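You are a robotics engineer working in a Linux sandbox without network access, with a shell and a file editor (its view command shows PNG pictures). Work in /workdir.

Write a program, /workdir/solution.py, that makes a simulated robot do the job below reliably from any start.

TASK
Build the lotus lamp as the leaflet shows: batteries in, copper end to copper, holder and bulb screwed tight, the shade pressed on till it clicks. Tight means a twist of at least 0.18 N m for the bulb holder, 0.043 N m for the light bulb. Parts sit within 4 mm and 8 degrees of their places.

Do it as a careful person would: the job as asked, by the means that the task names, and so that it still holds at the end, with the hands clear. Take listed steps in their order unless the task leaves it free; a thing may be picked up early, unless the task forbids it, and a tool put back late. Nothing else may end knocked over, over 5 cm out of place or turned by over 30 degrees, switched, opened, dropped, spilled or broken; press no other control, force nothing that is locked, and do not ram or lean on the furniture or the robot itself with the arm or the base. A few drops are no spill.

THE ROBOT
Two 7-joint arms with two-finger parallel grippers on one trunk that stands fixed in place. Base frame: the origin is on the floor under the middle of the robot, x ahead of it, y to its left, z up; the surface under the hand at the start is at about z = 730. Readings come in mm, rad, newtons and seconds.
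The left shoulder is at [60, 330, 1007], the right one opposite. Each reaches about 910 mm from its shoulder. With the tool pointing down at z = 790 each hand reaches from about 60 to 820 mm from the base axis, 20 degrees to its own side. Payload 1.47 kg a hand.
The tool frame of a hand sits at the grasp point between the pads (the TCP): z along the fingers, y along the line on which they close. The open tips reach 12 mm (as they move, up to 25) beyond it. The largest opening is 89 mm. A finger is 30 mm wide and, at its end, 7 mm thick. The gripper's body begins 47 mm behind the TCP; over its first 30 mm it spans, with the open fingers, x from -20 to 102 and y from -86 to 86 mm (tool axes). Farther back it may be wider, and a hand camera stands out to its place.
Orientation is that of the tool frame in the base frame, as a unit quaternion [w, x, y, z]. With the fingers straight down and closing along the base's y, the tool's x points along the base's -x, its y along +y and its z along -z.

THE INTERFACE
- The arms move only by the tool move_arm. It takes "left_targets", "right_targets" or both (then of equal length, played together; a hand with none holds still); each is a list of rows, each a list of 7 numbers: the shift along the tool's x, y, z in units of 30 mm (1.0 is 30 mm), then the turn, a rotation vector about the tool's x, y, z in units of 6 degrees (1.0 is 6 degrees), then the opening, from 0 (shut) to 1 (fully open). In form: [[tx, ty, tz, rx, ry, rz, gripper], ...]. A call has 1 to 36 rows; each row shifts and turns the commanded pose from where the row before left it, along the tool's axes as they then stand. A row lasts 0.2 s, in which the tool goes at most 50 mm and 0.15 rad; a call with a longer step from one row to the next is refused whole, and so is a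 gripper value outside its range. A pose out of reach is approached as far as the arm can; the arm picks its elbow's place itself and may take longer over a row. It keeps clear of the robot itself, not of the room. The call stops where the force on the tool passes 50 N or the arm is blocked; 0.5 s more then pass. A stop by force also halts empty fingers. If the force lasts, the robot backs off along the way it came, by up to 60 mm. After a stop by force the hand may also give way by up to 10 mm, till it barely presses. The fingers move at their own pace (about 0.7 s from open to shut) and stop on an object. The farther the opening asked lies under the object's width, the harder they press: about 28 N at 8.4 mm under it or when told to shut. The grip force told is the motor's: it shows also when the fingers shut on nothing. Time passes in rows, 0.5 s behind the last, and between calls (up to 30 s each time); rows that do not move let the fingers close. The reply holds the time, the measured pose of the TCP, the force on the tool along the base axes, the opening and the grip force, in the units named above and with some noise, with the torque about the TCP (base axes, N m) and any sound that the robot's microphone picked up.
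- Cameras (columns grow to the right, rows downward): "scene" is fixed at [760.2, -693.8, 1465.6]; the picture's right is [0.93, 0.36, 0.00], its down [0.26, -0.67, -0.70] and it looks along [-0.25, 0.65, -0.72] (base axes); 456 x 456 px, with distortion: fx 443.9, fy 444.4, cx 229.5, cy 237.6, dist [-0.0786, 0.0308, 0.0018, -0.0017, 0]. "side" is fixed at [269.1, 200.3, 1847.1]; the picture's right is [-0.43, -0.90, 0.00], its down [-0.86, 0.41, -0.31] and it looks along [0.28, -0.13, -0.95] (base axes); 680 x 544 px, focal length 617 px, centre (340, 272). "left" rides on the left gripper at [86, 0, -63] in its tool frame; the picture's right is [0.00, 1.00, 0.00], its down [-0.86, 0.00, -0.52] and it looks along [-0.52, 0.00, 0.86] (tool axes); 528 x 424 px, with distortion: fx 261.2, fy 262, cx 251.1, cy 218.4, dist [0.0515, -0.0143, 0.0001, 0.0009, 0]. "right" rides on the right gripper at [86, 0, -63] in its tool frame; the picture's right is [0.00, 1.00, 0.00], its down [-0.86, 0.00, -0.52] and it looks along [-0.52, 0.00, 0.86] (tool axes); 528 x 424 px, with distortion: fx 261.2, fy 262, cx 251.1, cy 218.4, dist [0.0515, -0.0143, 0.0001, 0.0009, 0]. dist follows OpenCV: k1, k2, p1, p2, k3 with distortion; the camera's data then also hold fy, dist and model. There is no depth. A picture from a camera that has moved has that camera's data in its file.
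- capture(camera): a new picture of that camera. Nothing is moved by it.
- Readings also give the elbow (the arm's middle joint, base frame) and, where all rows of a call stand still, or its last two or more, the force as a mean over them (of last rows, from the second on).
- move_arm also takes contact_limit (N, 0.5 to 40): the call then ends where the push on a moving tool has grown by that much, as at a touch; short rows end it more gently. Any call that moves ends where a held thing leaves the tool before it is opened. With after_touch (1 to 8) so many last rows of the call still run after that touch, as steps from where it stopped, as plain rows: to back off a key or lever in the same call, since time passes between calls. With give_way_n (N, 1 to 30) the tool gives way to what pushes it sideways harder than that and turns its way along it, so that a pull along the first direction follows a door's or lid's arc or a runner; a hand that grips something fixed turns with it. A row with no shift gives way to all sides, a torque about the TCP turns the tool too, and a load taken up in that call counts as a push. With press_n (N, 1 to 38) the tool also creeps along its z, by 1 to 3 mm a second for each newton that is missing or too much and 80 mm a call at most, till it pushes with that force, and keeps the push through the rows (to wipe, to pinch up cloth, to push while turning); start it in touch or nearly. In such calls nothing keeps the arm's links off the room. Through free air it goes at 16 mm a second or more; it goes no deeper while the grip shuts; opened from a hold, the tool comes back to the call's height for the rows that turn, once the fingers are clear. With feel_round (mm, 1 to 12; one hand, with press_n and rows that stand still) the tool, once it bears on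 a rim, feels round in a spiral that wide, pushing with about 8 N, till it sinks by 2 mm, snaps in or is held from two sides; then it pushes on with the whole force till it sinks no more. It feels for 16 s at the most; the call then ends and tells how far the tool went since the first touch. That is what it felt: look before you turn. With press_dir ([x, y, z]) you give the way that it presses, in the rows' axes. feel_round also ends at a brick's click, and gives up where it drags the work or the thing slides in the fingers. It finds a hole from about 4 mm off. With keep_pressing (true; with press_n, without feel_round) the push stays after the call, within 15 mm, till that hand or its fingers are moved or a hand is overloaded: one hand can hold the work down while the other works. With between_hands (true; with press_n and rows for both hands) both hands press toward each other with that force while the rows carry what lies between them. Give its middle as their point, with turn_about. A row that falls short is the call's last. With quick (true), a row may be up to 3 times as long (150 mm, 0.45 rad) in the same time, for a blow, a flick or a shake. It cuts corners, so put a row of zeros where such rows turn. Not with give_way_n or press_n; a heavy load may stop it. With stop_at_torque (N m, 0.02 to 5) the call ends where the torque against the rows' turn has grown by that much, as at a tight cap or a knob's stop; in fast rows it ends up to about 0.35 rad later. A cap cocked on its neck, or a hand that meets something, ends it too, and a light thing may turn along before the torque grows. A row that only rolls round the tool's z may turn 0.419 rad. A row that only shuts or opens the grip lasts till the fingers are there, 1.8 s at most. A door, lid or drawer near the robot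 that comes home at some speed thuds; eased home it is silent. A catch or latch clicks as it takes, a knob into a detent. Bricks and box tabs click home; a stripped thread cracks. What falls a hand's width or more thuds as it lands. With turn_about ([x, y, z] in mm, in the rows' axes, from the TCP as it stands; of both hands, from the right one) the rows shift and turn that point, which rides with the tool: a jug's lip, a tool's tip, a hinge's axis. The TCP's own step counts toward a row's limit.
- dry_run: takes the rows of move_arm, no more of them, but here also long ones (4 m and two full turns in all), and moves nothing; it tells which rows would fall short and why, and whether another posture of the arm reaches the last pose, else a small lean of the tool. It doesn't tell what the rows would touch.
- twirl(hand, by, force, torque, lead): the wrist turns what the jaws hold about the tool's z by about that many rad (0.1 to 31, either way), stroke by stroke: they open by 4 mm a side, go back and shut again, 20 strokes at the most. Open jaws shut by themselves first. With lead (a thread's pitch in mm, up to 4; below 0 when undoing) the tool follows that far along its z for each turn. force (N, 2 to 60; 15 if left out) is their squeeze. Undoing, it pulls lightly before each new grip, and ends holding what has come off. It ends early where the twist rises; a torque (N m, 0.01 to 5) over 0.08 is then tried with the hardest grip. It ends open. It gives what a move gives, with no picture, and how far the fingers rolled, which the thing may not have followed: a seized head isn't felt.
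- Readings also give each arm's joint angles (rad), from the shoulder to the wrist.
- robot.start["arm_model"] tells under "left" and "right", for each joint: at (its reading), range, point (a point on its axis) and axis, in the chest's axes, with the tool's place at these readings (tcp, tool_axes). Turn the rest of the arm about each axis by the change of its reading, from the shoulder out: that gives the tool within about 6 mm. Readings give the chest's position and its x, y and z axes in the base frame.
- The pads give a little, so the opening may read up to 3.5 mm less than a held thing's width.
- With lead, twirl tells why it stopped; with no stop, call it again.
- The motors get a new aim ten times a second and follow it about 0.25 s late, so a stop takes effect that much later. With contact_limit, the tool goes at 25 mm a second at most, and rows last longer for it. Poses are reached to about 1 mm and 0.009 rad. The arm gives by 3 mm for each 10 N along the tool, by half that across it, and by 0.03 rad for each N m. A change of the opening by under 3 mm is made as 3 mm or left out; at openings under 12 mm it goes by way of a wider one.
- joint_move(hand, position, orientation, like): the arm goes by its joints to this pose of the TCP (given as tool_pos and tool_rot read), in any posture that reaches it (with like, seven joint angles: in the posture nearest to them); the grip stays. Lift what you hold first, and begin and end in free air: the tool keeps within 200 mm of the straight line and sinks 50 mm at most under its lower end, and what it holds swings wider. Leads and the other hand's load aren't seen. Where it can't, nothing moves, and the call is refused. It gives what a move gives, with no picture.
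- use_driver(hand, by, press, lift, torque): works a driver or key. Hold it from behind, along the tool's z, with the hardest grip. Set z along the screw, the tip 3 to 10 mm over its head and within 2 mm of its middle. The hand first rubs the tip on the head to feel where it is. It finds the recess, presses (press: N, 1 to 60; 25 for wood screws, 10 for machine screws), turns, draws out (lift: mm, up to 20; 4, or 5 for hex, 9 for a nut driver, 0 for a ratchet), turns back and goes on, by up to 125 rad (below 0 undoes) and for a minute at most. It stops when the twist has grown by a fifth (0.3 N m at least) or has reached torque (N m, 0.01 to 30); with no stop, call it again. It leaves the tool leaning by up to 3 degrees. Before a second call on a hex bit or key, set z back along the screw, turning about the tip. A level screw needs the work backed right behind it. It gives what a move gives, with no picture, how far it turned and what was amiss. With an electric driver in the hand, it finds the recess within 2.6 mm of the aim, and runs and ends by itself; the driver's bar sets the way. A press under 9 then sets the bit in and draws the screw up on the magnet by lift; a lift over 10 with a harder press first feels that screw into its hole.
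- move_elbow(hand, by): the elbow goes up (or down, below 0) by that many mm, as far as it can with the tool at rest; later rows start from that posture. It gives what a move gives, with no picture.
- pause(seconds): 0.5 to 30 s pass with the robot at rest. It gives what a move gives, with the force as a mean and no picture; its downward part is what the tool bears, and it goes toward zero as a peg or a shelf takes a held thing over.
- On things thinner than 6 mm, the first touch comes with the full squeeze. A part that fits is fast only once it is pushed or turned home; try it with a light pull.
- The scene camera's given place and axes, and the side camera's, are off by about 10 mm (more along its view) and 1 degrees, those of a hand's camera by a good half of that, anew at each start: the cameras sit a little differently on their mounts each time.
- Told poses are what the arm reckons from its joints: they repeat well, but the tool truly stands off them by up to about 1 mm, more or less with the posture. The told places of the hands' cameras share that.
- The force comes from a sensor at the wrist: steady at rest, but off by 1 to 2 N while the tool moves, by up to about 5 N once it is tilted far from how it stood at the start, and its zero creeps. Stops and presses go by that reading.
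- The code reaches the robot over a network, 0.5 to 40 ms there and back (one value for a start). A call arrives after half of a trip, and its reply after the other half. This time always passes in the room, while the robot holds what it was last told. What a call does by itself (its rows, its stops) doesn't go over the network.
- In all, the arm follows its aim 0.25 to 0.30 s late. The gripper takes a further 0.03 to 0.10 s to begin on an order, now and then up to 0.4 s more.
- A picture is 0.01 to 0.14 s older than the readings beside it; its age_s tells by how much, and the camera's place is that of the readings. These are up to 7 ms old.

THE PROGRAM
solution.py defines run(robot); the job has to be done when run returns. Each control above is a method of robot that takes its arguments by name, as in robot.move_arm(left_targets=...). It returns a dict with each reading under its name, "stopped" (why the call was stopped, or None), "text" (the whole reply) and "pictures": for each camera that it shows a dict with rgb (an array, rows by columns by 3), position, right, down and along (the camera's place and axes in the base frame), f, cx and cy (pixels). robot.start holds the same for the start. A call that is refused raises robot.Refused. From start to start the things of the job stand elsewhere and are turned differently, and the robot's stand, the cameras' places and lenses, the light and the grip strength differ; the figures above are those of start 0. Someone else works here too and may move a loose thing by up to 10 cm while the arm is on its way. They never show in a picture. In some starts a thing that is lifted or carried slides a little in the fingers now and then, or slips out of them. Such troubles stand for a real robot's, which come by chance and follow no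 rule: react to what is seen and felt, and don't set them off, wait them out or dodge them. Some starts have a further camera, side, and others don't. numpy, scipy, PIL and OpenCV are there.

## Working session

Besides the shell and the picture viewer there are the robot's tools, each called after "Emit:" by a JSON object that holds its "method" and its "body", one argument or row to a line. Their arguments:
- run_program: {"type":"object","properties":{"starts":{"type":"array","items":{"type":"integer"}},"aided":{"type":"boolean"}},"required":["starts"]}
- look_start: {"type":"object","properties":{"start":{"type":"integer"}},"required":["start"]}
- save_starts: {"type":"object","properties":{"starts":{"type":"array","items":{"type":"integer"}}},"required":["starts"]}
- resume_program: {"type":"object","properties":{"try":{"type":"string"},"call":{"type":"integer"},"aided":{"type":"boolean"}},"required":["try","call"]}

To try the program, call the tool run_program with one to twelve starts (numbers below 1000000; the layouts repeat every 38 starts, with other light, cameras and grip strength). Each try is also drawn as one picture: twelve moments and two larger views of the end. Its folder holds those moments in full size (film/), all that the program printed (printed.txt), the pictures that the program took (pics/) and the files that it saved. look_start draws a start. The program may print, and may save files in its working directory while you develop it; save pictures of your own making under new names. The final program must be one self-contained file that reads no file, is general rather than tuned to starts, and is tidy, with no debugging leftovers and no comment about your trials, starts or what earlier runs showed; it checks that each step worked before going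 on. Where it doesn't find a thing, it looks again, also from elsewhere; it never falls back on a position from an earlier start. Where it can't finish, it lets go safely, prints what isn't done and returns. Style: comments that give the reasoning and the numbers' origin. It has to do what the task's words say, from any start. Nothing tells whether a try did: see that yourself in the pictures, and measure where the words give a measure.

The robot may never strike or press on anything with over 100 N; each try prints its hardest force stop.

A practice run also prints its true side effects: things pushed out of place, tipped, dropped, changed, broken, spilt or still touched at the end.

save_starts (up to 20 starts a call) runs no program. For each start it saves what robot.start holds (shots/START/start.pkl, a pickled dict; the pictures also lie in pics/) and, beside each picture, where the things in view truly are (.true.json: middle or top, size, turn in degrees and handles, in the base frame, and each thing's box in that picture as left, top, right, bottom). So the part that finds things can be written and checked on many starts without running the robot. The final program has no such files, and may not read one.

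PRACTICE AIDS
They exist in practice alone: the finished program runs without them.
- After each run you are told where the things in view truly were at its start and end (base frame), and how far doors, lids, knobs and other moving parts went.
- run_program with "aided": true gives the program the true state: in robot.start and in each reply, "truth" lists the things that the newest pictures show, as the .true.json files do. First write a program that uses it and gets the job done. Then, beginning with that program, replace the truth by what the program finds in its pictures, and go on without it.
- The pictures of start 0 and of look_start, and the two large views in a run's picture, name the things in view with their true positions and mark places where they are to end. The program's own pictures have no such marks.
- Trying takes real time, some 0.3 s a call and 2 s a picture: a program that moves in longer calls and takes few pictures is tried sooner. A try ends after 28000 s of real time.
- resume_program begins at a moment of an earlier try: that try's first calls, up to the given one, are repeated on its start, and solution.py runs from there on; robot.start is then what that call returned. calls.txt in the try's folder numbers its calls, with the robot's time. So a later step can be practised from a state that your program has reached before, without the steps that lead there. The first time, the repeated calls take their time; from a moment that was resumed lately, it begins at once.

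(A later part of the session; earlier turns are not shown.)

```bash
cd /workdir && cat src/f_map.py src/g_lamp.py
```

```text
# ---------------------------------------------------------------- finding the parts

CELL = 2.0


def likeness(tones, colour):
    """How near the tones are to a colour, 0 to 1. Shading shifts brightness, and glare pales strong colours."""
    spread = [0.12 if colour == WHITE else 0.4, 0.06 + 0.3 * abs(colour[1]), 0.06 + 0.3 * abs(colour[2])]
    off = (tones - np.float32(colour)) / np.float32(spread)
    if colour == WHITE:
        off[..., 0] = np.minimum(off[..., 0], 0)
    if colour == BLACK:
        off[..., 0] = np.maximum(off[..., 0], 0)
    return np.exp(-0.5 * (off ** 2).sum(-1))


def disc(radius):
    size = 2 * round(radius / CELL) + 1
    return cv2.getStructuringElement(cv2.MORPH_ELLIPSE, (size, size))


def patches(mask):
    """Outlines of the patches in a mask, largest first, without thin strands."""
    mask = cv2.morphologyEx(np.uint8(mask), cv2.MORPH_OPEN, disc(6))
    outlines = cv2.findContours(mask, cv2.RETR_EXTERNAL, cv2.CHAIN_APPROX_SIMPLE)[0]
    if not outlines:
        raise Trouble("the table and its boards are not to be seen")
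    return sorted(outlines, key=cv2.contourArea, reverse=True)


def hole_contrast(frame, views):
    """How clearly a spacer shows a bright face round a darker hole: from 0.15 up if it is one, else 0 or less."""
    marks, weights = [], []
    for view in views:
        facing = frame[:3, 2] @ unit(view.eye - frame[:3, 3])
        face = frame if facing > 0 else SPACER.reversed(frame)
        hole, ring, ground = (view.sample(view.tones, carry(face, circle(radius, SPACER.height, 2))[None])[0, :, 0]
                              for radius in (1.5, 6.7, 25))
        marks.append(min(np.percentile(ring, 25) - np.median(hole), np.median(ring) - np.median(ground) + 0.3))
        weights.append(facing ** 2 + 0.01)
    return np.average(marks, weights=weights) if views else 0.0


def best_fit(kind, guess, views, enough):
    """The best fit of a part near the guess, however it is tipped, and its agreement with the pictures."""
    shape, rot = kind.shape, guess[:3, :3]
    upright = turn(swing(rot[:, 2], UP)) @ rot
    starts = [rot, upright] + [upright @ turn(UP * kind.period * k / 3) for k in (1, 2) if 0 < kind.period < 90]
    starts += [turn(level(way) * tip) @ upright for tip in ((35, 90, 115, 65) if kind.rolls else (16,))
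               for way in range(0, 360, 30 if tip >= 90 else 60)]
    centre, bottom = carry(guess, shape.middle), carry(guess, kind.cloud)[:, 2].min()
    best, score = guess, 0.0

    def attempt(frame):
        nonlocal best, score
        frame = fit(shape, frame, views, np.clip(kind.radius / 2, 5, 8))
        # A part sunk into the table would hide its ill-fitting end, so sinking counts against it.
        agreed = agreement(shape, frame, views) - 0.08 * max(0, TABLE - 3 - carry(frame, kind.cloud)[:, 2].min())
        if kind is SPACER:      # its few edges also fit on many other things
            agreed += np.clip(hole_contrast(frame, views) - 0.15, -0.3, 0)
        if agreed > score:
            best, score = frame, agreed

    for count, start in enumerate(starts):
        if count < 2 or score < enough:
            frame = pose(centre, start) @ pose(-shape.middle)
            attempt(shifted(frame, UP * (bottom - carry(frame, kind.cloud)[:, 2].min())))
    # A part that leans on a board's edge lies between those starts, so the best of them is rocked and pushed about.
    for _ in range(3):
        frame, before = best, score
        if kind.rolls:
            attempt(kind.reversed(frame))
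        for way in range(0, 360, 60):
            if score < enough:
                attempt(frame @ pose(shape.middle, turn(level(way) * 22)) @ pose(-shape.middle))
                attempt(shifted(frame, level(way) * 9))
        if score < before + 0.03:
            break
    if kind is BATTERY:     # colour tells its ends apart more surely than edges do
        ends = carry(best, np.array([[UP * z * end for z in range(13, 21)] for end in (1, -1)]))
        warmth = sum(view.sample(view.tones, ends)[..., 2].sum(1) for view in views)
        best = best if warmth[0] > warmth[1] else kind.reversed(best)
    return best, score


class Map:
    """The table from above: the median of the pictures, laid on a plane half way up the low parts.

    Tall things (the stem, the hands) fall on different cells in each picture and drop out.
    """

    def __init__(self, views, leaflet):
        self.views = views
        x, y = np.meshgrid(np.arange(180, 960, CELL), np.arange(-640, 820, CELL), indexing="ij")
        self.grid = np.dstack([x, y, np.full(x.shape, TABLE + 15)])
        layers = np.array([view.sample(view.tones, self.grid) for view in views])
        seen = np.array([view.shows(self.grid) & (unit(view.eye - self.grid)[..., 2] > 0.65) for view in views])
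        covered = seen.any(0)

        # The grey table is the bright ground with the least colour; it is each picture's white balance.
        rough = self.median(layers, seen)
        bright = covered & (rough[..., 0] > np.median(rough[covered, 0]) - 0.15)
        tint = np.linalg.norm(rough[..., 1:], axis=2)
        grey = bright & (tint < np.percentile(tint[bright], 40))
        for layer, cells in zip(layers, seen):
            layer -= np.median(layer[cells & grey] if (cells & grey).sum() > 200 else rough[grey], axis=0)
        self.tones = self.median(layers, seen)

        self.bare, wood = (likeness(self.tones, colour) > 0.5 for colour in (GREY, WOOD))
        self.table = cv2.fillConvexPoly(np.zeros(x.shape, np.uint8), cv2.convexHull(patches(self.bare)[0]), 1) > 0
        self.boards = np.any([self.board(patch) for patch in patches(wood & self.table)[:2]], axis=0)
        # White parts are hardly brighter than the table, so its uneven lighting is taken out.
        ground = np.float32((self.bare | wood) & self.table)
        light = cv2.GaussianBlur(ground * (self.tones[..., 0] - np.float32(WOOD[0]) * wood), (0, 0), 12)
        self.tones[..., 0] -= light / (cv2.GaussianBlur(ground, (0, 0), 12) + 0.02)

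        # The leaflet's drawings look like parts, so the ground at and behind it is not searched.
        behind = np.zeros(covered.shape, np.uint8)
        behind[self.cells(leaflet)] = 1
        behind = cv2.dilate(np.maximum.accumulate(behind, axis=0), disc(60)) > 0
        self.free = (cv2.dilate(np.uint8(self.table), disc(10)) > 0) & ~behind & (x < 880)

    @staticmethod
    def median(layers, seen):
        ranked = np.sort(np.where(seen[..., None], layers, np.float32(9)), axis=0)
        count = seen.sum(0)[None, ..., None]
        low, high = (np.take_along_axis(ranked, np.maximum(k, 0), 0)[0] for k in ((count - 1) // 2, count // 2))
        return np.where(count[0] > 0, (low + high) / 2, np.float32(-0.5))

    def board(self, patch):
        """The cells of the board that shows as this patch, and 2 mm round it. Its sides are fitted one by one."""
        ends = self.grid[0, 0, :2] + CELL * cv2.boxPoints(cv2.minAreaRect(patch))[:, ::-1]
        ends = np.c_[ends, np.full(4, BOARD)]
        inside = True
        for side in zip(ends, np.roll(ends, 1, axis=0)):
            views = [view for view in self.views if unit(view.eye - np.mean(side, axis=0))[2] > 0.65]
            frame = fit(Lines(np.array([side]), 5.0), pose(), views, 14, (20, 20, 0.01, 0.01, 0.01, 5))
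            a, b = carry(frame, np.array(side))
            inward = unit(np.cross(UP, b - a))
            inside &= (self.grid - a) @ inward * np.sign((ends.mean(0) - a) @ inward) > -2
        return inside

    def cells(self, points):
        index = np.round((points[..., :2] - self.grid[0, 0, :2]) / CELL).astype(int)
        return tuple(np.moveaxis(np.clip(index, 0, np.array(self.grid.shape[:2]) - 1), -1, 0))

    def ground(self, points):
        return np.where(self.boards[self.cells(points)], BOARD, TABLE)

    def footprint(self, points, margin=0):
        mask = np.zeros(self.free.shape, np.uint8)
        mask[self.cells(points)] = 1
        return cv2.dilate(cv2.morphologyEx(mask, cv2.MORPH_CLOSE, disc(4)), disc(margin)) > 0

    def matches(self, kind):
        """For each cell, how well the part's colours match there, and the best way for it to lie."""
        ways = [turn(UP * yaw) for yaw in np.arange(0, kind.period or 1, 10)]
        if kind.rolls:
            ways += [turn(level(way) * 90) for way in range(0, 360, 15 if kind.height > 20 else 60)]
        colours = [likeness(self.tones, colour) * self.free for colour, _, _ in kind.paints]
        half = int(np.linalg.norm(kind.cloud - kind.shape.middle, axis=1).max() / CELL) + 7
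        scores = []
        for way in ways:
            cells = np.round((kind.cloud - kind.shape.middle) @ way.T / CELL).astype(int)[:, :2] + half
            score = 0
            for colour, (paint, low, high) in zip(colours, kind.paints):
                inside = np.zeros((2 * half + 1,) * 2, np.uint8)
                inside[tuple(cells[(kind.cloud[:, 2] >= low) & (kind.cloud[:, 2] <= high)].T)] = 1
                inside = cv2.morphologyEx(inside, cv2.MORPH_CLOSE, disc(2))
                halo = np.float32(cv2.dilate(inside, disc(10)) - cv2.dilate(inside, disc(2)))
                score += cv2.filter2D(colour, -1, np.float32(inside / inside.sum() - halo / halo.sum()))
            scores.append(score / len(colours))
        best = np.max(scores, axis=0)
        if kind in (SMALL, SPACER):     # white hardly shows on the table, but the hub's dark hole does
            brightness = self.tones[..., 0].copy()
            ring = cv2.circle(np.zeros((7, 7), np.uint8), (3, 3), 3, 1)
            best = np.maximum(best, 0) / 2 + np.clip(cv2.erode(brightness, ring) - brightness, 0, 0.5)
        return best, np.array(ways)[np.argmax(scores, axis=0)]

    def find(self, kind, count, refuted=()):
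        """The likeliest parts of the kind. Colour proposes places; the edges in the pictures decide.

        refuted are places where a close look has not borne one out. The ground under a part is not searched again.
        """
        score, ways = self.matches(kind)
        score *= self.free
        found = []
        for _ in range(count + 6):
            cell = np.unravel_index(np.argmax(score), score.shape)
            place, colour = self.grid[cell], float(score[cell])
            if colour < 0.08 or sum(merit > colour + 0.7 for merit, _ in found) >= count:
                break
            score[np.linalg.norm(self.grid - place, axis=2) < 18] = 0
            guess = shifted(pose(rot=ways[cell]) @ pose(-kind.shape.middle), place)
            guess[2, 3] += self.ground(place) - carry(guess, kind.cloud)[:, 2].min()
            views = sorted((view for view in self.views if view.shows(place)),
                           key=lambda view: np.linalg.norm(view.eye - place))
            frame, agreed = best_fit(kind, guess, views[:5], 0.72)
            thing = Thing(kind, frame)
            if abs(thing.cloud[:, 2].min() - TABLE - 3) < 10 and np.linalg.norm((thing.centre - place)[:2]) < 14 \
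                    and self.distances(~self.table)[self.cells(thing.centre)] > 6:
                doubts = sum(np.linalg.norm(spot - thing.centre) < 12 for spot in refuted)
                found.append((agreed + colour - 0.4 * doubts, thing))
                thing.why = (round(colour, 2), round(float(agreed), 2))  # DBG
        things = []
        for _, thing in sorted(found, key=lambda entry: -entry[0]):
            if len(things) < count and self.free[self.cells(thing.centre)]:
                things.append(thing)
                self.free &= ~self.footprint(thing.cloud, 3)
        return things

    def distances(self, mask):
        """For each cell, how far it is to the nearest cell of the mask."""
        return CELL * cv2.distanceTransform(np.uint8(~mask), cv2.DIST_L2, cv2.DIST_MASK_PRECISE)


def leaflet_marks(marks):
    """Of the marks in the room, those in a dense patch above the parts' height."""
    marks = marks[(marks[:, 2] > TABLE + 60) & (marks[:, 2] < TABLE + 300)]
    places = np.unique(np.round(marks / 10), axis=0) * 10
    return places[(np.linalg.norm(places[:, None] - places, axis=2) < 45).sum(1) > 5]



# ---------------------------------------------------------------- the lamp

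SURE = 0.56     # the lamp's agreement is above this where it stands, and near 0.2 elsewhere


class Lamp:
    """The foot and its stem, with the parts put on so far. It is fitted to pictures like one shape."""

    middle = np.zeros(3)

    def __init__(self, frame):
        self.frame, self.parts = frame, []      # the parts' frames count from the foot's
        self.body, self.girth = np.zeros((0, 3)), np.zeros(320)
        self.add(FOOT, pose())
        self.add(STEM, pose())

    def add(self, kind, frame):
        self.parts.append(Thing(kind, frame))
        self.body = np.vstack([self.body, self.parts[-1].cloud])
        if kind is not BATTERY:
            radius, height = kind.shape.profile.T
            self.girth = np.maximum(self.girth, np.interp(np.arange(320) - frame[2, 3], height, radius, 0, 0))

    def count(self, kind):
        return sum(part.kind is kind for part in self.parts)

    @property
    def cloud(self):
        return carry(self.frame, self.body)

    @property
    def top(self):
        return self.body[:, 2].max()

    def edges(self, eye):
        """As for a shape, without the edges inside another part or behind one."""
        found = [(part.frame, *part.kind.shape.edges(carry(inverse(part.frame), eye))) for part in self.parts]
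        points = np.vstack([carry(frame, points) for frame, points, _ in found])
        normals = np.vstack([normals @ frame[:3, :3].T for frame, _, normals in found])
        sight = points[:, None] + unit(eye - points)[:, None] * np.array([[2, 6, 12, 20]]).T
        girth = self.girth[np.clip(np.round(sight[..., 2]).astype(int), 0, len(self.girth) - 1)]
        seen = (np.hypot(sight[..., 0], sight[..., 1]) > girth - 1).all(1)

        # A depth map with cells of 0.014 rad, in which the body's points leave few holes.
        rays = (np.vstack([self.body, points]) - eye) @ turn(swing(UP, unit(UP * 120 - eye)))
        depth = np.linalg.norm(rays, axis=1)
        cell = np.round((rays[:, :2] / depth[:, None] + 1) / 0.014) @ [150, 1]
        nearest = np.full(150 * 150, np.inf)
        np.minimum.at(nearest, cell.astype(int), depth)
        seen &= (depth < nearest[cell.astype(int)] + 30)[len(self.body):]
        return points[seen], normals[seen]

    def match(self, guess, views, reach=3.0, slack=(30, 30, 0.03, 0.03, 0.03, 5)):
        frame = fit(self, guess, views, reach, slack)
        return agreement(self, frame, views), frame

    def locate(self, views, least=0.0):
        """Corrects the frame from the pictures, if it is off by more than least, and tells by how much."""
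        score, frame = self.match(self.frame, views)
        say("    lamp", round(score, 2), frame[:3, 3], round(bearing(frame[:3, 0]), 1), (frame - self.frame)[:2, 3])  # DBG
        if score < SURE:
            found = self.search(views)
            say("    SEARCHED", round(found[0], 2), found[1][:3, 3], round(bearing(found[1][:3, 0]), 1), found[1][:3, 2])  # DBG
            if found[0] > score + 0.05:
                score, frame = found
        if score < 0.35:
            raise Trouble("the lamp is not where it stood")
        moved = np.linalg.norm(carry(frame, self.body[::50]) - carry(self.frame, self.body[::50]), axis=1).mean()
        if moved > least:
            self.frame = frame
        return moved

    def search(self, views):
        """Tries every turn; failing that, every place within the 100 mm that a thing may be moved, nearest first."""
        def best(guesses, enough, *how):
            result = (0.0, self.frame)
            for guess in guesses:
                score, frame = self.match(guess, views, *how)
                if score > result[0] + 0.02:
                    result = (score, frame)
                if score > enough:
                    break
            return result

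        turns = [pose(rot=turn(UP * yaw)) for yaw in sorted(range(-90, 90, 9), key=abs)]
        score, frame = best([self.frame @ change for change in turns], 1.0)
        if score < SURE:
            steps = sorted(itertools.product(range(-108, 109, 18), repeat=2), key=np.linalg.norm)
            places = [shifted(self.frame, [x, y, 0]) for x, y in steps if np.hypot(x, y) < 115]
            frame = best(places, SURE, 14.0, (30, 30, 0.1, 0.03, 0.03, 0.1))[1]
            frame = best([frame @ change for change in turns], 1.0)[1]
        # It may now stand on a board or across a board's edge, which tips it by 3 degrees.
        score, frame = self.match(frame, views, 6.0, (30, 30, 4, 1, 1, 5))
        if frame[2, 3] > TABLE + 3.5 or frame[2, 2] < np.cos(np.radians(1.5)):
            return score, frame
        return self.match(pose([*frame[:2, 3], TABLE], turn(UP * bearing(frame[:3, 0]))), views)

    def copper_end(self, side, views):
        """Toward which end of the foot's x, 1 or -1, the cradle on that side of the stem has its copper plate."""
        warmth = {}
        for end in (1, -1):
            plate = np.array([[(end * x, side * CRADLE + y, z) for y in range(-6, 7, 2)]
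                              for x, z in ((25.8, 19), (25.8, 23), (27, 26.5), (28.5, 26.5))])
            tones = np.vstack([view.sample(view.tones, carry(self.frame, plate)) for view in views])
            warmth[end] = np.percentile(tones[..., 1] + tones[..., 2], 85)
        say("    copper", side, warmth)  # DBG
        return max(warmth, key=warmth.get)
```

```bash
cd /workdir && cat src/h_plan.py src/dbg.py build.sh
```

```text
# ---------------------------------------------------------------- planning

def box_distance(hand, boxes, points):
    """How far the points keep from the boxes of a hand at this pose, 40 at most; below 0 if one is inside."""
    local = (points - hand[:3, 3]) @ hand[:3, :3]
    local = local[((local > boxes[:, 0].min(0) - 40) & (local < boxes[:, 1].max(0) + 40)).all(1), None]
    return np.maximum(boxes[:, 0] - local, local - boxes[:, 1]).max(2).min(initial=40)


class Room:
    """What an arm has to keep clear of: the ground, and points on everything that stands on it."""

    def __init__(self, ground, clouds):
        self.ground, self.points = ground, np.vstack(clouds)
        self.tall = self.points[self.points[:, 2] > TABLE + 100][::3]

    def headroom(self, hand, boxes):
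        points = carry(hand, np.vstack([corners(box) for box in boxes]))
        return (points[:, 2] - self.ground(points)).min()

    def clearance(self, arm, hand, boxes):
        forearm = np.linalg.norm(self.tall[:, None] - arm.forearm(hand), axis=2).min(initial=100) - 60
        return min(box_distance(hand, boxes, self.points), forearm)

    def routes(self, arm, goal, boxes, laden):
        """Ways for the hand to get to the goal, the clearest and shortest first. A load is best carried low."""
        start, routes = arm.command, [[goal]]
        way = (goal - start)[:3, 3]
        if laden and way[2] > 60:
            routes += [[shifted(goal, -way * [short, short, 1]), goal] for short in (0, 0.3, 0.6)]
        for height in (860, 940, 1010, 1070, 1120):
            if height > min(start[2, 3], goal[2, 3]):
                up, over = (arm.drawn_in(shifted(end, UP * max(0, height - end[2, 3]))) for end in (start, goal))
                heading = arm.heading(start[:3, 3] + goal[:3, 3] - arm.shoulder)
                near = pose([*(arm.shoulder + 400 * level(heading))[:2], height], tool(heading))
                routes += [[up, goal], [over, goal], [up, over, goal], [up, near, over, goal]]

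        def cost(route):
            total = 0
            for hand in arm.path(route, 30):
                space = min(self.clearance(arm, hand, boxes), self.headroom(hand, boxes))
                total += 1 + max(0, 35 - space) ** 2 / 25 + 200 * (space < 3) + min(arm.strain(hand) / 5, 30)
                total += laden * max(0, hand[2, 3] - start[2, 3]) / 40
            return total

        return sorted(routes, key=cost)

    def viewpoints(self, arm, point, distance, screen, along):
        """Two poses from which the camera sees the point past the screen's points, about 50 degrees apart; or None.

        They look down on it or, if a line is given, as nearly along that as the arm can.
        """
        sight = turn([0, 8 - CAMERA_TILT, 0]) @ UP      # 8 degrees off the camera's axis, away from the fingers
        boxes = gripper_boxes(FULL_GAP)
        stances = [(arm.heading(point) + aside, lean)
                   for aside in (0, 35, -35, 70, -70, 105, -105) for lean in (15, 35, -5, 55, -25)]
        if along is not None:
            stances.sort(key=lambda stance: -abs(along @ tool(*stance) @ sight))
        for back, sides, (yaw, lean) in itertools.product((0, 40, 90), ((-25, 25), (-42, 2), (-2, 42)), stances):
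            rots = [turn(level(yaw) * side) @ tool(yaw, lean) for side in sides]
            hands = [pose(point - rot @ (CAMERA + (distance + back) * sight), rot) for rot in rots]
            if all(arm.strain(hand) < 6 and self.clearance(arm, hand, boxes) > 20 and self.headroom(hand, boxes) > 20
                   and (np.linalg.norm(np.cross(screen - point, hand[:3, :3] @ sight), axis=1) > 22).all()
                   for hand in hands):
                return hands
        return None

    def grasps(self, arm, thing, fall=0, missed=()):
        """Ways to take the thing, best first, each as (cost, pose of the hand, width gripped).

        fall is the cost of a grasp with which the hand cannot follow the part down the stem;
        missed are the orientations of grasps that have failed on this thing.
        """
        kind, found = thing.kind, []
        for cost, rot, lean, frame in self.approaches(arm, thing, fall, missed):
            # The costs found below only add, so later approaches cannot beat what is there.
            while found and found[0][0] <= cost:
                yield found.pop(0)
            options = [option for grip in kind.grips for beside in (0, -5, 5, -10, 10, -13, 13)
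                       for option in self.settle(arm, Thing(kind, frame), rot, lean, grip, beside)]
            found += [(cost + more, hand, width) for more, hand, width in sorted(options, key=lambda o: o[0])[:2]]
            found.sort(key=lambda option: option[0])
        yield from found

    @staticmethod
    def approaches(arm, thing, fall, missed):
        """Tool orientations whose pads lie nearly along the thing's axis, with a cost for each, cheapest first."""
        kind, found = thing.kind, []
        # The stem passes behind the hand from a lean of -40 degrees on, and in front of the camera from 60 on.
        leans = [(lean, abs(lean) / 3 + fall) for lean in range(-30, 51, 10)] + [(-40, 12), (-45, 14), (60, 16)]
        if kind.rolls or kind is STEM:
            leans += [(lean, 6 + abs(lean - 90) / 3) for lean in range(75, 121, 15)]
        if kind is BATTERY:     # leaning along it lets the hand pass the stem
            leans = [(90 + lean, abs(lean - 42) / 3) for lean in range(24, 61, 6)]
        # A leaf is taken across its blades or, less surely, with a corner of each finger in their hollow.
        sides = [side + by for side in range(0, 360, 90) for by in (0, 7, -7)] if kind is LEAF else range(0, 360, 10)
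        frames = [thing.frame]
        if kind in (BATTERY, SLEEVE, SPACER):       # either end may point to the camera's side
            frames.append(kind.reversed(thing.frame))
        for frame, side, (lean, cost), twist in itertools.product(frames, sides, leans, (0, 6, -6, 12, -12)):
            rot = frame[:3, :3] @ turn(level(side) * twist) @ tool(side, lean)
            slant = np.degrees(np.arccos(np.clip(-rot[2, 2], -1, 1)))
            if slant < 66 and (twist == 0 or lean < 55):
                hand = pose(carry(frame, UP * kind.grips[0][1]) - 22 * rot[:, 2], rot)
                cost += arm.strain(hand) + abs(twist) + slant / 8 + abs(arm.roll(hand)) / 40
                cost += 25 * along_blades(thing, rot) + 40 * sum(np.trace(rot.T @ old) > 2.8 for old in missed)
                found.append((cost, rot, lean, frame))
        return sorted((entry for entry in found if np.isfinite(entry[0])), key=lambda entry: entry[0])[:400]

    def settle(self, arm, thing, rot, lean, grip, beside):
        """Sinks the fingers over the thing as deep as they can go; gives that grasp, if it holds."""
        width, low, high = grip
        low = 6 if along_blades(thing, rot) else low        # the height of the blades' roots
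        shut, narrow, spread = (gripper_boxes(width + more) for more in (1, 4, 9))
        tip, axis = fingertip(width), thing.frame[:3, 2]
        line = carry(thing.frame, np.arange(low, high)[:, None] * UP)
        hand = pose(line.mean(0) - rot @ [beside, 0, tip - 12], rot)
        # A part that seems sunk into its board shows that the board is lower than thought.
        sunk = np.clip(self.ground(thing.centre) - thing.cloud[:, 2].min(), 0, 1.5)
        back = (1.2 - sunk - self.headroom(hand, shut[[0, 3]])) / -rot[2, 2]
        if lean < 70:
            tips = carry(inverse(thing.frame) @ hand, np.vstack([corners(shut[0]), corners(shut[3])]))
            back = max(back, (low - tips[:, 2].min()) / -(rot[:, 2] @ axis))
        for more in (0, 1.5, 3, 4.5):
            raised = hand @ pose([0, 0, -max(back, 0) - more])
            x, _, z = carry(inverse(raised), line).T
            held = np.flatnonzero((abs(x) < 14) & (z < tip - (2.5 if abs(lean - 90) < 20 else 0.5)))
            if len(held) < 3:
                return
            own = min(box_distance(raised, boxes, thing.cloud) for boxes in (shut, narrow))
            space = min(self.clearance(arm, raised @ pose([0, 0, -up]), spread) for up in (0, 25))
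            if own > -1.6 and space > -3 and self.headroom(raised, spread[6:]) > 8:
                cost = 2.5 * max(0, 8 - len(held)) + abs(x[held].mean()) / 4 + abs(held.mean() - len(line) / 2) / 4
                yield cost + max(0, 8 - space) ** 2 / 2 + 8 * max(0, -own), raised, width
                return


def along_blades(thing, rot):
    return thing.kind is LEAF and abs(rot[:, 1] @ thing.frame[:3, 0]) > 0.5


def upright_in(hand, thing):
    """The thing's frame; of a part with two like ends, the one whose z points up the tool or to the camera's side."""
    if thing.kind in (SLEEVE, SPACER) and thing.frame[:3, 2] @ (hand[:3, 0] - hand[:3, 2]) < 0:
        return thing.kind.reversed(thing.frame)
    return thing.frame



import builtins, pickle, time, traceback, os
MAX_TROUBLES = 14
def enough():
    _now['k'] += 1
    return _now['k'] >= MAX_TROUBLES
_log = open('log.txt', 'a')
np.set_printoptions(precision=2, suppress=True, linewidth=200)
def say(*a): builtins.print(*a, file=_log, flush=True)
_now = {'clock': 0, 'n': 0, 't0': time.time(), 'crops': [], 'k': 0}
def clock(): return '%.0f s, call %d, real %.0f' % (_now['clock'], _now['n'], time.time() - _now['t0'])
def where(): return [f'{f.name}:{f.lineno}' for f in traceback.extract_tb(__import__('sys').exc_info()[2])][1:]
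_read = Arm.read
def read(self, reply):
    _read(self, reply); _now['clock'] = reply.get('clock', 0)
    self.text = ' | '.join(l for l in reply.get('text', '').split('\n') if not any(k in l for k in ('tool_', 'elbow', 'joint', 'chest', 'finger_', 'wrist_', 'clock', 'mean force')))
    if 'heard' in reply.get('text', '') or (self.stopped and not any(k in self.stopped for k in ('as much as was asked','it sank','torque asked'))): say('    HEARD', self.text, self.force, self.pose[:3, 3])
Arm.read = read
_shots = []
def look(self):
    pic = self.robot.capture(camera=self.side)["pictures"][self.side]
    view = View(pic, self); view.number = len(_shots)
    _shots.append(dict(side=self.side, pose=self.pose, gap=self.gap, mount=self.mount, pic={k: (cv2.imencode('.png', np.asarray(v, np.uint8))[1] if k == 'rgb' else v) for k, v in pic.items()}))
    return view
Arm.look = look
_fits = []
def draw(shape, frame, views, label):
    _fits.append((label, frame, [(v.number, v.eye) for v in views]))
    for v in views:
        pts = carry(frame, shape.edges(carry(inverse(frame), v.eye))[0])
        if not len(pts): continue
        uv = v.project(pts); lo, hi = np.clip(uv.min(0), 0, 528), np.clip(uv.max(0), 0, 528); c = (lo + hi) / 2; h = (hi - lo).max() * .6 + 6; S = 100 / h
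        M = np.array([[S, 0, 100 - S * c[0]], [0, S, 100 - S * c[1]]]); im = cv2.warpAffine(v.rgb[..., ::-1].copy(), M, (200, 200), flags=cv2.INTER_CUBIC)
        im = (255 * (im / 255.) ** .8).astype(np.uint8)
        for q in uv[v.shows(pts)]: cv2.circle(im, tuple(int(a * 8) for a in M @ [*q, 1]), 3, (0, 0, 255), -1, cv2.LINE_AA, 3)
        cv2.putText(im, '%d %s' % (v.number, label), (2, 12), cv2.FONT_HERSHEY_SIMPLEX, .42, (0, 255, 255), 1)
        _now['crops'].append(im)
def dump():
    pickle.dump(dict(shots=_shots, fits=_fits, crops=[cv2.imencode('.jpg', c)[1] for c in _now['crops']]), open('dbg.pkl', 'wb'))
class _Counted:
    def __init__(s, r): s._r = r
    def __getattr__(s, k):
        f = getattr(s._r, k)
        if k in ('start', 'Refused'): return f
        def g(**kw):
            r = f(**kw)
            _now['n'] += 1
            return r
        return g
_run = run
def run(robot):
    try: _run(_Counted(robot))
    finally: say('end', clock()); dump()
_states = []
def _kinds(): return {k.name: k for k in globals().values() if isinstance(k, Kind)}
def snap(job, label, left=None):
    T = lambda t: (t.kind.name, t.frame.copy())
    if job.map is None: return
    _states.append(dict(label=label, call=_now['n'], left=left, lamp=job.lamp.frame.copy(), parts=[T(p) for p in job.lamp.parts[2:]], loose=[T(t) for t in job.loose],
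        leaflet=job.leaflet, boards=np.packbits(job.map.boards), table=np.packbits(job.map.table), worker=job.worker and job.worker.side, placed=job.placed and T(job.placed), missed=list(job.missed), refuted=list(job.refuted), skew=job.skew,
        held=job.held and (job.held[0].side, T(job.held[1])), origin=job.origin and T(job.origin),
        arms=[{k: getattr(a, k) for k in ('mount', 'pose', 'command', 'adrift', 'opening', 'gap', 'joints', 'squeeze', 'force', 'elbow', 'heard')} for a in job.arms]))
def restore(job, s):
    K = _kinds(); T = lambda t: Thing(K[t[0]], np.array(t[1]))
    job.lamp = Lamp(np.array(s['lamp']))
    for n, f in s['parts']: job.lamp.add(K[n], np.array(f))
    job.loose, job.leaflet, job.skew = [T(t) for t in s['loose']], s['leaflet'], s['skew']
    m = job.map = Map.__new__(Map)
    x, y = np.meshgrid(np.arange(180, 960, CELL), np.arange(-640, 820, CELL), indexing="ij"); m.grid = np.dstack([x, y, np.full(x.shape, TABLE + 15)])
    m.boards, m.table = (np.unpackbits(s[k])[:x.size].reshape(x.shape) > 0 for k in ('boards', 'table')); m.free = m.table.copy()
    A = {a.side: a for a in job.arms}
    for a, d in zip(job.arms, s['arms']): a.__dict__.update(d)
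    job.placed = T(s['placed']) if isinstance(s.get('placed'), tuple) else None; job.missed, job.refuted = list(s.get('missed', [])), list(s.get('refuted', []))
    job.worker = A.get(s['worker']); job.held = s['held'] and (A[s['held'][0]], T(s['held'][1])); job.origin = s['origin'] and T(s['origin'])
def dump():
    pickle.dump(dict(shots=_shots, fits=_fits, states=_states, crops=[cv2.imencode('.jpg', c)[1] for c in _now['crops']]), open('dbg.pkl', 'wb'))
def resume(job, steps):
    if '_RESUME' not in globals(): return steps, False
    import base64, zlib
    s = pickle.loads(zlib.decompress(base64.b64decode(_RESUME))); restore(job, s); _now['n'] = s['call']
    return steps[len(steps) - s['left']:], True
#!/bin/bash
# build.sh [final] [extra files]
cd /workdir
if [ "$1" = final ]; then cat src/[a-z]_*.py | grep -v '# DBG$' | python -c "
import sys,re; print(re.sub(r'\n{4,}','\n\n\n',sys.stdin.read()).rstrip())" > solution.py
else cat src/[a-z]_*.py "$@" src/dbg.py > solution.py; fi
python -m py_compile solution.py && wc -l solution.py
```

```bash
cd /workdir && cat src/i_bench.py
```

```text
# ---------------------------------------------------------------- looking, fetching and putting down

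# Big and strongly coloured parts are sought first, so that their ground is ruled out for the plain ones.
SUPPLY = {COVER: 1, LARGE: 1, MEDIUM: 1, LEAF: 2, CALYX: 1, SHADE: 1, BATTERY: 2, HOLDER: 1, CROWN: 1,
          SLEEVE: 3, SMALL: 1, BULB: 1, SPACER: 2, STAND: 1}

# Where a hand's camera goes to see its half of the table: x, distance from the middle, yaw and lean.
# The wide spread of yaws is what tells how the camera sits on the hand.
LOOKOUTS = [(540, 430, -45, 15), (540, 240, 30, 15), (600, 200, -10, 52), (530, 30, 45, 25),
            (720, 40, 10, 38), (720, 240, -25, 31), (680, 260, 0, 0), (700, 450, 25, 31)]


class Bench:
    """What is known of the table, and the two arms at it: one works, the other watches the lamp."""

    def __init__(self, robot):
        self.arms = [Arm(robot, "left"), Arm(robot, "right")]
        self.lamp = self.leaflet = self.map = None
        self.loose, self.refuted = [], []
        self.missed = []                                # failed tries at the next part: its place, the tool's axes
        self.worker, self.skew = None, np.zeros(3)      # skew: how far the watcher sees the lamp off the worker's view
        self.held = None                                # the arm and its part, with the part's frame in the tool's
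        self.origin = None                              # that part as it lay
        self.placed = None                              # a part let go but not yet checked, with its seat on the lamp
        self.doubted = False                            # that part has not been seen there at the first look

    def other(self, arm):
        return self.arms[1 - self.arms.index(arm)]

    def holds(self, arm):
        return self.held is not None and self.held[0] is arm

    def nearest(self, point):
        return min(self.arms, key=lambda arm: arm.distance(point))

    def ground(self, points):
        on_foot = np.linalg.norm(points[..., :2] - self.lamp.frame[:2, 3], axis=-1) < FOOT.radius + 1
        return np.where(on_foot, self.lamp.frame[2, 3] + FOOT.height, self.map.ground(points))

    def room(self, arm, without=None, lamp=None):
        # The leaflet's marks don't reach to its edges, so they are spread by 45 mm in its plane.
        leaflet = [self.leaflet + [0.5 * z, y, z] for y in (-45, 0, 45) for z in (-45, 0, 45)]
        clouds = [thing.cloud for thing in self.loose if thing is not without]
        clouds += [self.other(arm).cloud(), self.lamp.cloud if lamp is None else lamp]
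        return Room(self.ground, clouds + leaflet)

    def survey(self):
        """Looks over the whole table from above the lamp's height and finds the lamp and the loose parts."""
        self.worker, views, marks = None, [], []
        for arm in self.arms:
            arm.rest()
        for arm in self.arms:
            taken = []
            for x, y, yaw, lean in LOOKOUTS:
                eye = np.array([x, 85 + y * arm.sign, 0.0])
                rot = tool(arm.heading(eye) + yaw * arm.sign, lean)
                arm.move(pose([*(eye - rot @ CAMERA)[:2], TABLE + 325], rot), gap=FULL_GAP)
                taken.append(arm.look())
            arm.rest()
            if self.leaflet is None:
                arm.mount, seen = calibrate(taken)
                marks.append(seen)
                say("  mount", arm.mount)  # DBG
            for view in taken:
                view.correct(arm.mount)
            views += taken
        if self.leaflet is None:
            self.leaflet = leaflet_marks(np.vstack(marks))
        lamp = self.lamp or self.find_lamp(views)
        lamp.locate(sorted(views, key=lambda view: np.linalg.norm(view.eye - lamp.frame[:3, 3]))[:4])
        self.lamp = lamp
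        for view in views:
            view.hide(lamp.cloud[lamp.body[:, 2] > 40])
        self.map = Map(views, self.leaflet)
        self.map.free &= ~self.map.footprint(lamp.cloud[lamp.body[:, 2] < 40], 2)
        used = [part.kind for part in lamp.parts + [self.placed] if part]
        self.loose = [thing for kind, count in SUPPLY.items() if count > used.count(kind)
                      for thing in self.map.find(kind, count - used.count(kind), self.refuted)]
        for thing in self.loose: say("  ", thing.kind.name, thing.centre, thing.frame[:3, 2], thing.why)  # DBG

    def find_lamp(self, views):
        for foot in Map(views, self.leaflet).find(FOOT, 1):
            lamp = Lamp(pose([*foot.centre[:2], TABLE]))
            lamp.frame = lamp.search(sorted(views, key=lambda view: np.linalg.norm(view.eye - foot.centre))[:4])[1]
            return lamp
        raise Trouble("the lamp's foot is not to be seen")

    def travel(self, arm, goal, gap=None, then=()):
        """Takes the hand to the goal by a clear way, after which it can also reach the poses in then."""
        boxes = gripper_boxes(max(arm.gap, gap or 0))
        if self.holds(arm):
            cloud = self.held[1].cloud
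            boxes = np.concatenate([boxes, [[cloud.min(0), cloud.max(0)]]])
        for attempt in range(3):
            for route in self.room(arm).routes(arm, goal, boxes, self.holds(arm))[:4]:
                if arm.can_reach(*route, *then):
                    return arm.move(*route, gap=gap)
            say("    NO ROUTE", arm.side, goal[:3, 3], arm.joints)  # DBG
            # The elbow may have wandered into a corner of its range, or the other arm may be in the way.
            if attempt == 0:
                arm.rest()
            elif not self.holds(self.other(arm)):
                self.other(arm).rest(28)
        raise Trouble(f"the {arm.side} hand cannot get there")

    def make_way(self, arm, point):
        """Takes the other arm away if it is low or near the point, unless it has to watch the lamp there."""
        other = self.other(arm)
        if np.linalg.norm((other.pose - self.post(other))[:3, 3]) < 25 and self.lamp.count(BATTERY) == 2 \
                and (point[1] - self.lamp.frame[1, 3]) * other.sign < 20:
            return
        if other.pose[2, 3] < TABLE + 320 or np.linalg.norm(other.pose[:2, 3] - point[:2]) < 290:
            other.rest(28 * (other.distance(point) < 450))

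    def look_at(self, arm, point, distance, along=None):
        self.make_way(arm, point)
        # The lamp must not hide the point, unless it is a point of the lamp.
        beside = np.linalg.norm(point[:2] - self.lamp.frame[:2, 3]) > FOOT.radius
        screen = self.lamp.cloud[beside & (self.lamp.body[:, 2] > 45)]
        hands = self.room(arm).viewpoints(arm, point, distance, screen, along)
        if hands is None:
            raise Trouble(f"the {arm.side} hand finds no place to look from")
        views = []
        for hand in sorted(hands, key=lambda hand: np.linalg.norm(hand[:3, 3] - arm.pose[:3, 3])):
            self.travel(arm, hand, FULL_GAP)
            views.append(arm.look())
        return views

    def measure_lamp(self, arm):
        """Finds the lamp with this arm's own camera, whose errors its later moves share."""
        views = self.look_at(arm, carry(self.lamp.frame, UP * 0.65 * self.lamp.top), 190 + 0.35 * self.lamp.top)
        if self.lamp.locate(views) > 25:
            return self.measure_lamp(arm)
        return views

    def post(self, arm):
        """Where an arm stands to watch the lamp: clear of the other hand, with the foot and the top in its picture."""
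        return pose(self.lamp.frame[:3, 3] + [0, 215 * arm.sign, 330], tool(90 * arm.sign, -20))

    def take_over(self, arm):
        """Makes this arm the one that works at the lamp, and the other its watcher."""
        if self.worker is not arm:
            self.worker, self.skew = None, np.zeros(3)
            self.to_post(self.other(arm))
            self.measure_lamp(arm)
            self.worker = arm
            if self.align_watcher() > 8:
                raise Trouble("the two cameras disagree on where the lamp stands")

    def align_watcher(self):
        """Takes what the watcher now sees of the lamp for its known place; tells by how much that differed."""
        seen = self.lamp.match(self.lamp.frame, [self.watch()], 5.0, (30, 30, 2, 0.03, 0.03, 5))[1]
        change = (seen - self.lamp.frame)[:3, 3]
        self.skew = self.skew + change
        say("    skew", self.skew)  # DBG
        return np.linalg.norm(change)

    def to_post(self, arm):
        if np.linalg.norm((arm.pose - self.post(arm))[:3, 3]) > 25:
            self.travel(arm, self.post(arm), FULL_GAP)

    def watch(self):
        """The watcher's picture, without what the working hand covers."""
        self.to_post(self.other(self.worker))
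        view = self.other(self.worker).look()
        view.eye = view.eye - self.skew
        view.hide_hand(self.worker.pose, self.worker.gap)
        return view

    def inspect(self, arm, thing):
        """Corrects the thing's frame from two close pictures, and two more if it is tipped and shows badly."""
        kind, distance = thing.kind, 165 + thing.kind.radius / 2
        views = self.look_at(arm, thing.centre, distance)
        frame, score = best_fit(kind, thing.frame, views, 0.78)
        if 0.3 < score < 0.72 and abs(frame[2, 2]) < 0.95:
            say("    weak", round(score, 2), frame[:3, 2])  # DBG
            views += self.look_at(arm, thing.centre, distance, frame[:3, 2])
            frame, score = best_fit(kind, frame, views, 0.78)
        say("    inspect", round(score, 2), carry(frame, kind.shape.middle), frame[:3, 2], carry(frame, kind.shape.middle) - thing.centre)  # DBG
        draw(kind.shape, frame, views, "inspect " + kind.name)  # DBG
        if score < 0.5:
            self.refuted.append(thing.centre)
            raise Trouble(f"the {kind.name} is not where it was seen")
        thing.frame = frame

    def misses(self, thing):
        return [rot for place, rot in self.missed if np.linalg.norm(place - thing.centre) < 25]

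    def plan_grasp(self, arm, thing, suits, fall=0):
        """The best grasp that suits what is to be done with the part, as (cost, hand, width), or None."""
        for grasp in itertools.islice(self.room(arm, thing).grasps(arm, thing, fall, self.misses(thing)), 80):
            if suits(arm, inverse(grasp[1]) @ upright_in(grasp[1], thing)):
                return grasp
        return None

    def fetch(self, kind, suits, fall=0):
        """Takes up a part of the kind, in a way for which suits(arm, the part's frame in the tool's) holds."""
        things, stand = [thing for thing in self.loose if thing.kind is kind], self.lamp.frame[:3, 3]
        if not things:
            raise Trouble(f"no {kind.name} is to be seen")
        # Of like parts the one nearest to the lamp goes first, before leaves and petals spread toward it.
        thing = min(things, key=lambda thing: (len(self.misses(thing)), np.linalg.norm(thing.centre - stand)))
        watched = kind is not BATTERY
        arm = self.nearest(thing.centre if watched else stand)
        self.missed.append((thing.centre, np.eye(3)))       # it counts as missed till it is in the fingers
        if watched:
            self.take_over(arm)
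        self.inspect(arm, thing)
        grasp = self.plan_grasp(arm, thing, suits, fall)
        if grasp is None or grasp[0] > 30:
            second = self.plan_grasp(self.other(arm), thing, suits, fall)
            say("    other arm", grasp and grasp[0], second and second[0])  # DBG
            if second and (grasp is None or second[0] + 12 < grasp[0]):
                arm = self.other(arm)
                if watched:
                    self.take_over(arm)
                self.inspect(arm, thing)
                grasp = self.plan_grasp(arm, thing, suits, fall)
        if grasp is None:
            raise Trouble(f"there is no way to grip the {kind.name}")
        say("    cost", round(grasp[0], 1))  # DBG
        self.grip(arm, thing, *grasp[1:])
        self.loose.remove(thing)
        arm.move(arm.drawn_in(shifted(arm.command, UP * 25)), step=15)
        arm.move(arm.drawn_in(shifted(arm.command, UP * 45)))
        return arm

    def grip(self, arm, thing, hand, width):
        kind = thing.kind
        thing.frame = upright_in(hand, thing)
        grip = inverse(thing.frame) @ hand
        say("    grasp", arm.side, hand[:3, 3], hand[:3, 2], round(arm.roll(hand)), "in part", grip[:3, 3], grip[:3, 2])  # DBG
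        self.travel(arm, hand @ pose([0, 0, -45]), width + 9, [hand])
        # Someone may have moved it meanwhile, so it is looked at once more from right above.
        last = arm.look()
        # That picture also shares the arm's error at the grasp. It tells little along its line of sight.
        before, axes = thing.centre, turn(swing(UP, unit(last.eye - thing.centre)))
        thing.frame = fit(kind.shape, thing.frame, [last], 3.0, (2, 2, 0.3, 0.7, 0.7, 0.7), axes)
        score = agreement(kind.shape, thing.frame, [last])
        say("    last look", round(score, 2), thing.centre - before)  # DBG
        draw(kind.shape, thing.frame, [last], "last")  # DBG
        if score < 0.3:
            raise Trouble(f"the {kind.name} has moved")
        hand = shifted(hand, thing.centre - before)
        self.missed.append((thing.centre, hand[:3, :3]))
        arm.move(hand @ pose([0, 0, -20]))
        if arm.touch(hand, 4):
            say("    touched", round((inverse(arm.pose) @ hand)[2, 3], 1))  # DBG
            # Between petals the fingers go deeper once they have been narrowed.
            arm.fingers(width + 3.5)
            arm.touch(hand, 4, 1.5)
            say("    then", round((inverse(arm.pose) @ hand)[2, 3], 1), arm.force)  # DBG
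            if (inverse(arm.pose) @ hand)[2, 3] > 5:
                raise Trouble(f"the fingers met something beside the {kind.name}")
        arm.fingers(0)
        say("    gap", arm.gap, arm.squeeze, arm.force)  # DBG
        if not -4 < arm.gap - width < 3:
            raise Trouble(f"the fingers did not close on the {kind.name}")
        # The pads centre the part and turn its axis along them.
        frame = inverse(arm.pose) @ thing.frame
        axis, middle = frame[:3, 2], carry(frame, UP * np.mean(kind.grips[0][1:]))
        frame = pose(middle * [1, 0, 1], turn(swing(axis, unit(axis * [1, 0, 1])))) @ shifted(frame, -middle)
        self.held, self.origin = (arm, Thing(kind, frame)), thing

    def check_grip(self, views, least=0.0):
        """Measures how the part sits in the fingers, since it may have slid; a slide under least mm is ignored."""
        arm, part = self.held
        guess, closing = arm.pose @ part.frame, arm.pose[:3, 1]
        across = unit(np.cross(closing, guess[:3, 2]))
        axes = np.c_[across, closing, np.cross(across, closing)]
        pivot, frame, score = carry(guess, UP * np.mean(part.kind.grips[0][1:])), guess, -1.0
        # Between the pads it can only slide, and turn about the line on which they close.
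        for by in (0, 9, -9, 18, -18, 30, -30):
            start = pose(pivot, turn(closing * by)) @ shifted(guess, -pivot)
            found = fit(part.kind.shape, start, views, 4.0, (3, 0.5, 3, 1.5, 8, 8), axes)
            agreed = agreement(part.kind.shape, found, views)
            if agreed > score + 0.07:
                frame, score = found, agreed
            if score > 0.6:
                break
        say("    in hand", round(score, 2), (carry(frame, part.kind.shape.middle) - carry(guess, part.kind.shape.middle)) @ axes, turn_vector(frame[:3, :3] @ guess[:3, :3].T) @ axes, arm.gap)  # DBG
        draw(part.kind.shape, frame, views, "in hand")  # DBG
        if arm.gap < 5 or score < 0.25:
            raise Trouble(f"the {part.kind.name} is not in the fingers as it was taken")
        if np.linalg.norm(Thing(part.kind, frame).cloud - self.carried().cloud, axis=1).max() > least:
            say("    ACCEPTED")  # DBG
            part.frame = inverse(arm.pose) @ frame

    def carried(self):
        arm, part = self.held
        return Thing(part.kind, arm.pose @ part.frame)

    def let_go(self, arm, room=8):
        arm.fingers(min(arm.gap + room, FULL_GAP))
        self.held = None

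    def rise(self, arm):
        """Lifts the hand clear; near the lamp straight up, till the fingers and their load are above it."""
        lowest = min(arm.pose[2, 3] - 25, self.carried().cloud[:, 2].min() if self.held else np.inf)
        near = np.linalg.norm((arm.pose - self.lamp.frame)[:2, 3]) < 110
        lift = (self.lamp.frame[2, 3] + self.lamp.top + 12 if near else TABLE + 70) - lowest
        if lift > 0:
            goal = shifted(arm.command, UP * lift)
            arm.move(goal if near and arm.stretch(goal) < 640 else arm.drawn_in(goal), step=25)

    def put_back(self):
        """Sets the part in the fingers down where it came from."""
        arm, part = self.held
        arm.fingers(0)
        if arm.gap > 5:
            self.rise(arm)
            hand = self.origin.frame @ inverse(part.frame)
            self.travel(arm, arm.drawn_in(shifted(hand, UP * 70)), then=[hand])
            arm.move(shifted(hand, UP * 15))
            arm.touch(shifted(hand, -UP), 4)
        self.let_go(arm)

    def clear_hands(self):
        """Brings both hands to rest, empty, from wherever a step has left them."""
        if self.held:
            try:
                self.put_back()
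            except Trouble as trouble:
                print(f"Setting a part down: {trouble}.")
                arm = self.held[0]
                arm.touch(shifted(arm.command, UP * (TABLE - self.carried().cloud[:, 2].min())), 4)
                self.let_go(arm)
        for arm in sorted(self.arms, key=lambda arm: -arm.pose[2, 3]):
            if arm.squeeze > 5:
                self.let_go(arm)
            if self.lamp:
                self.rise(arm)
            arm.rest()
```

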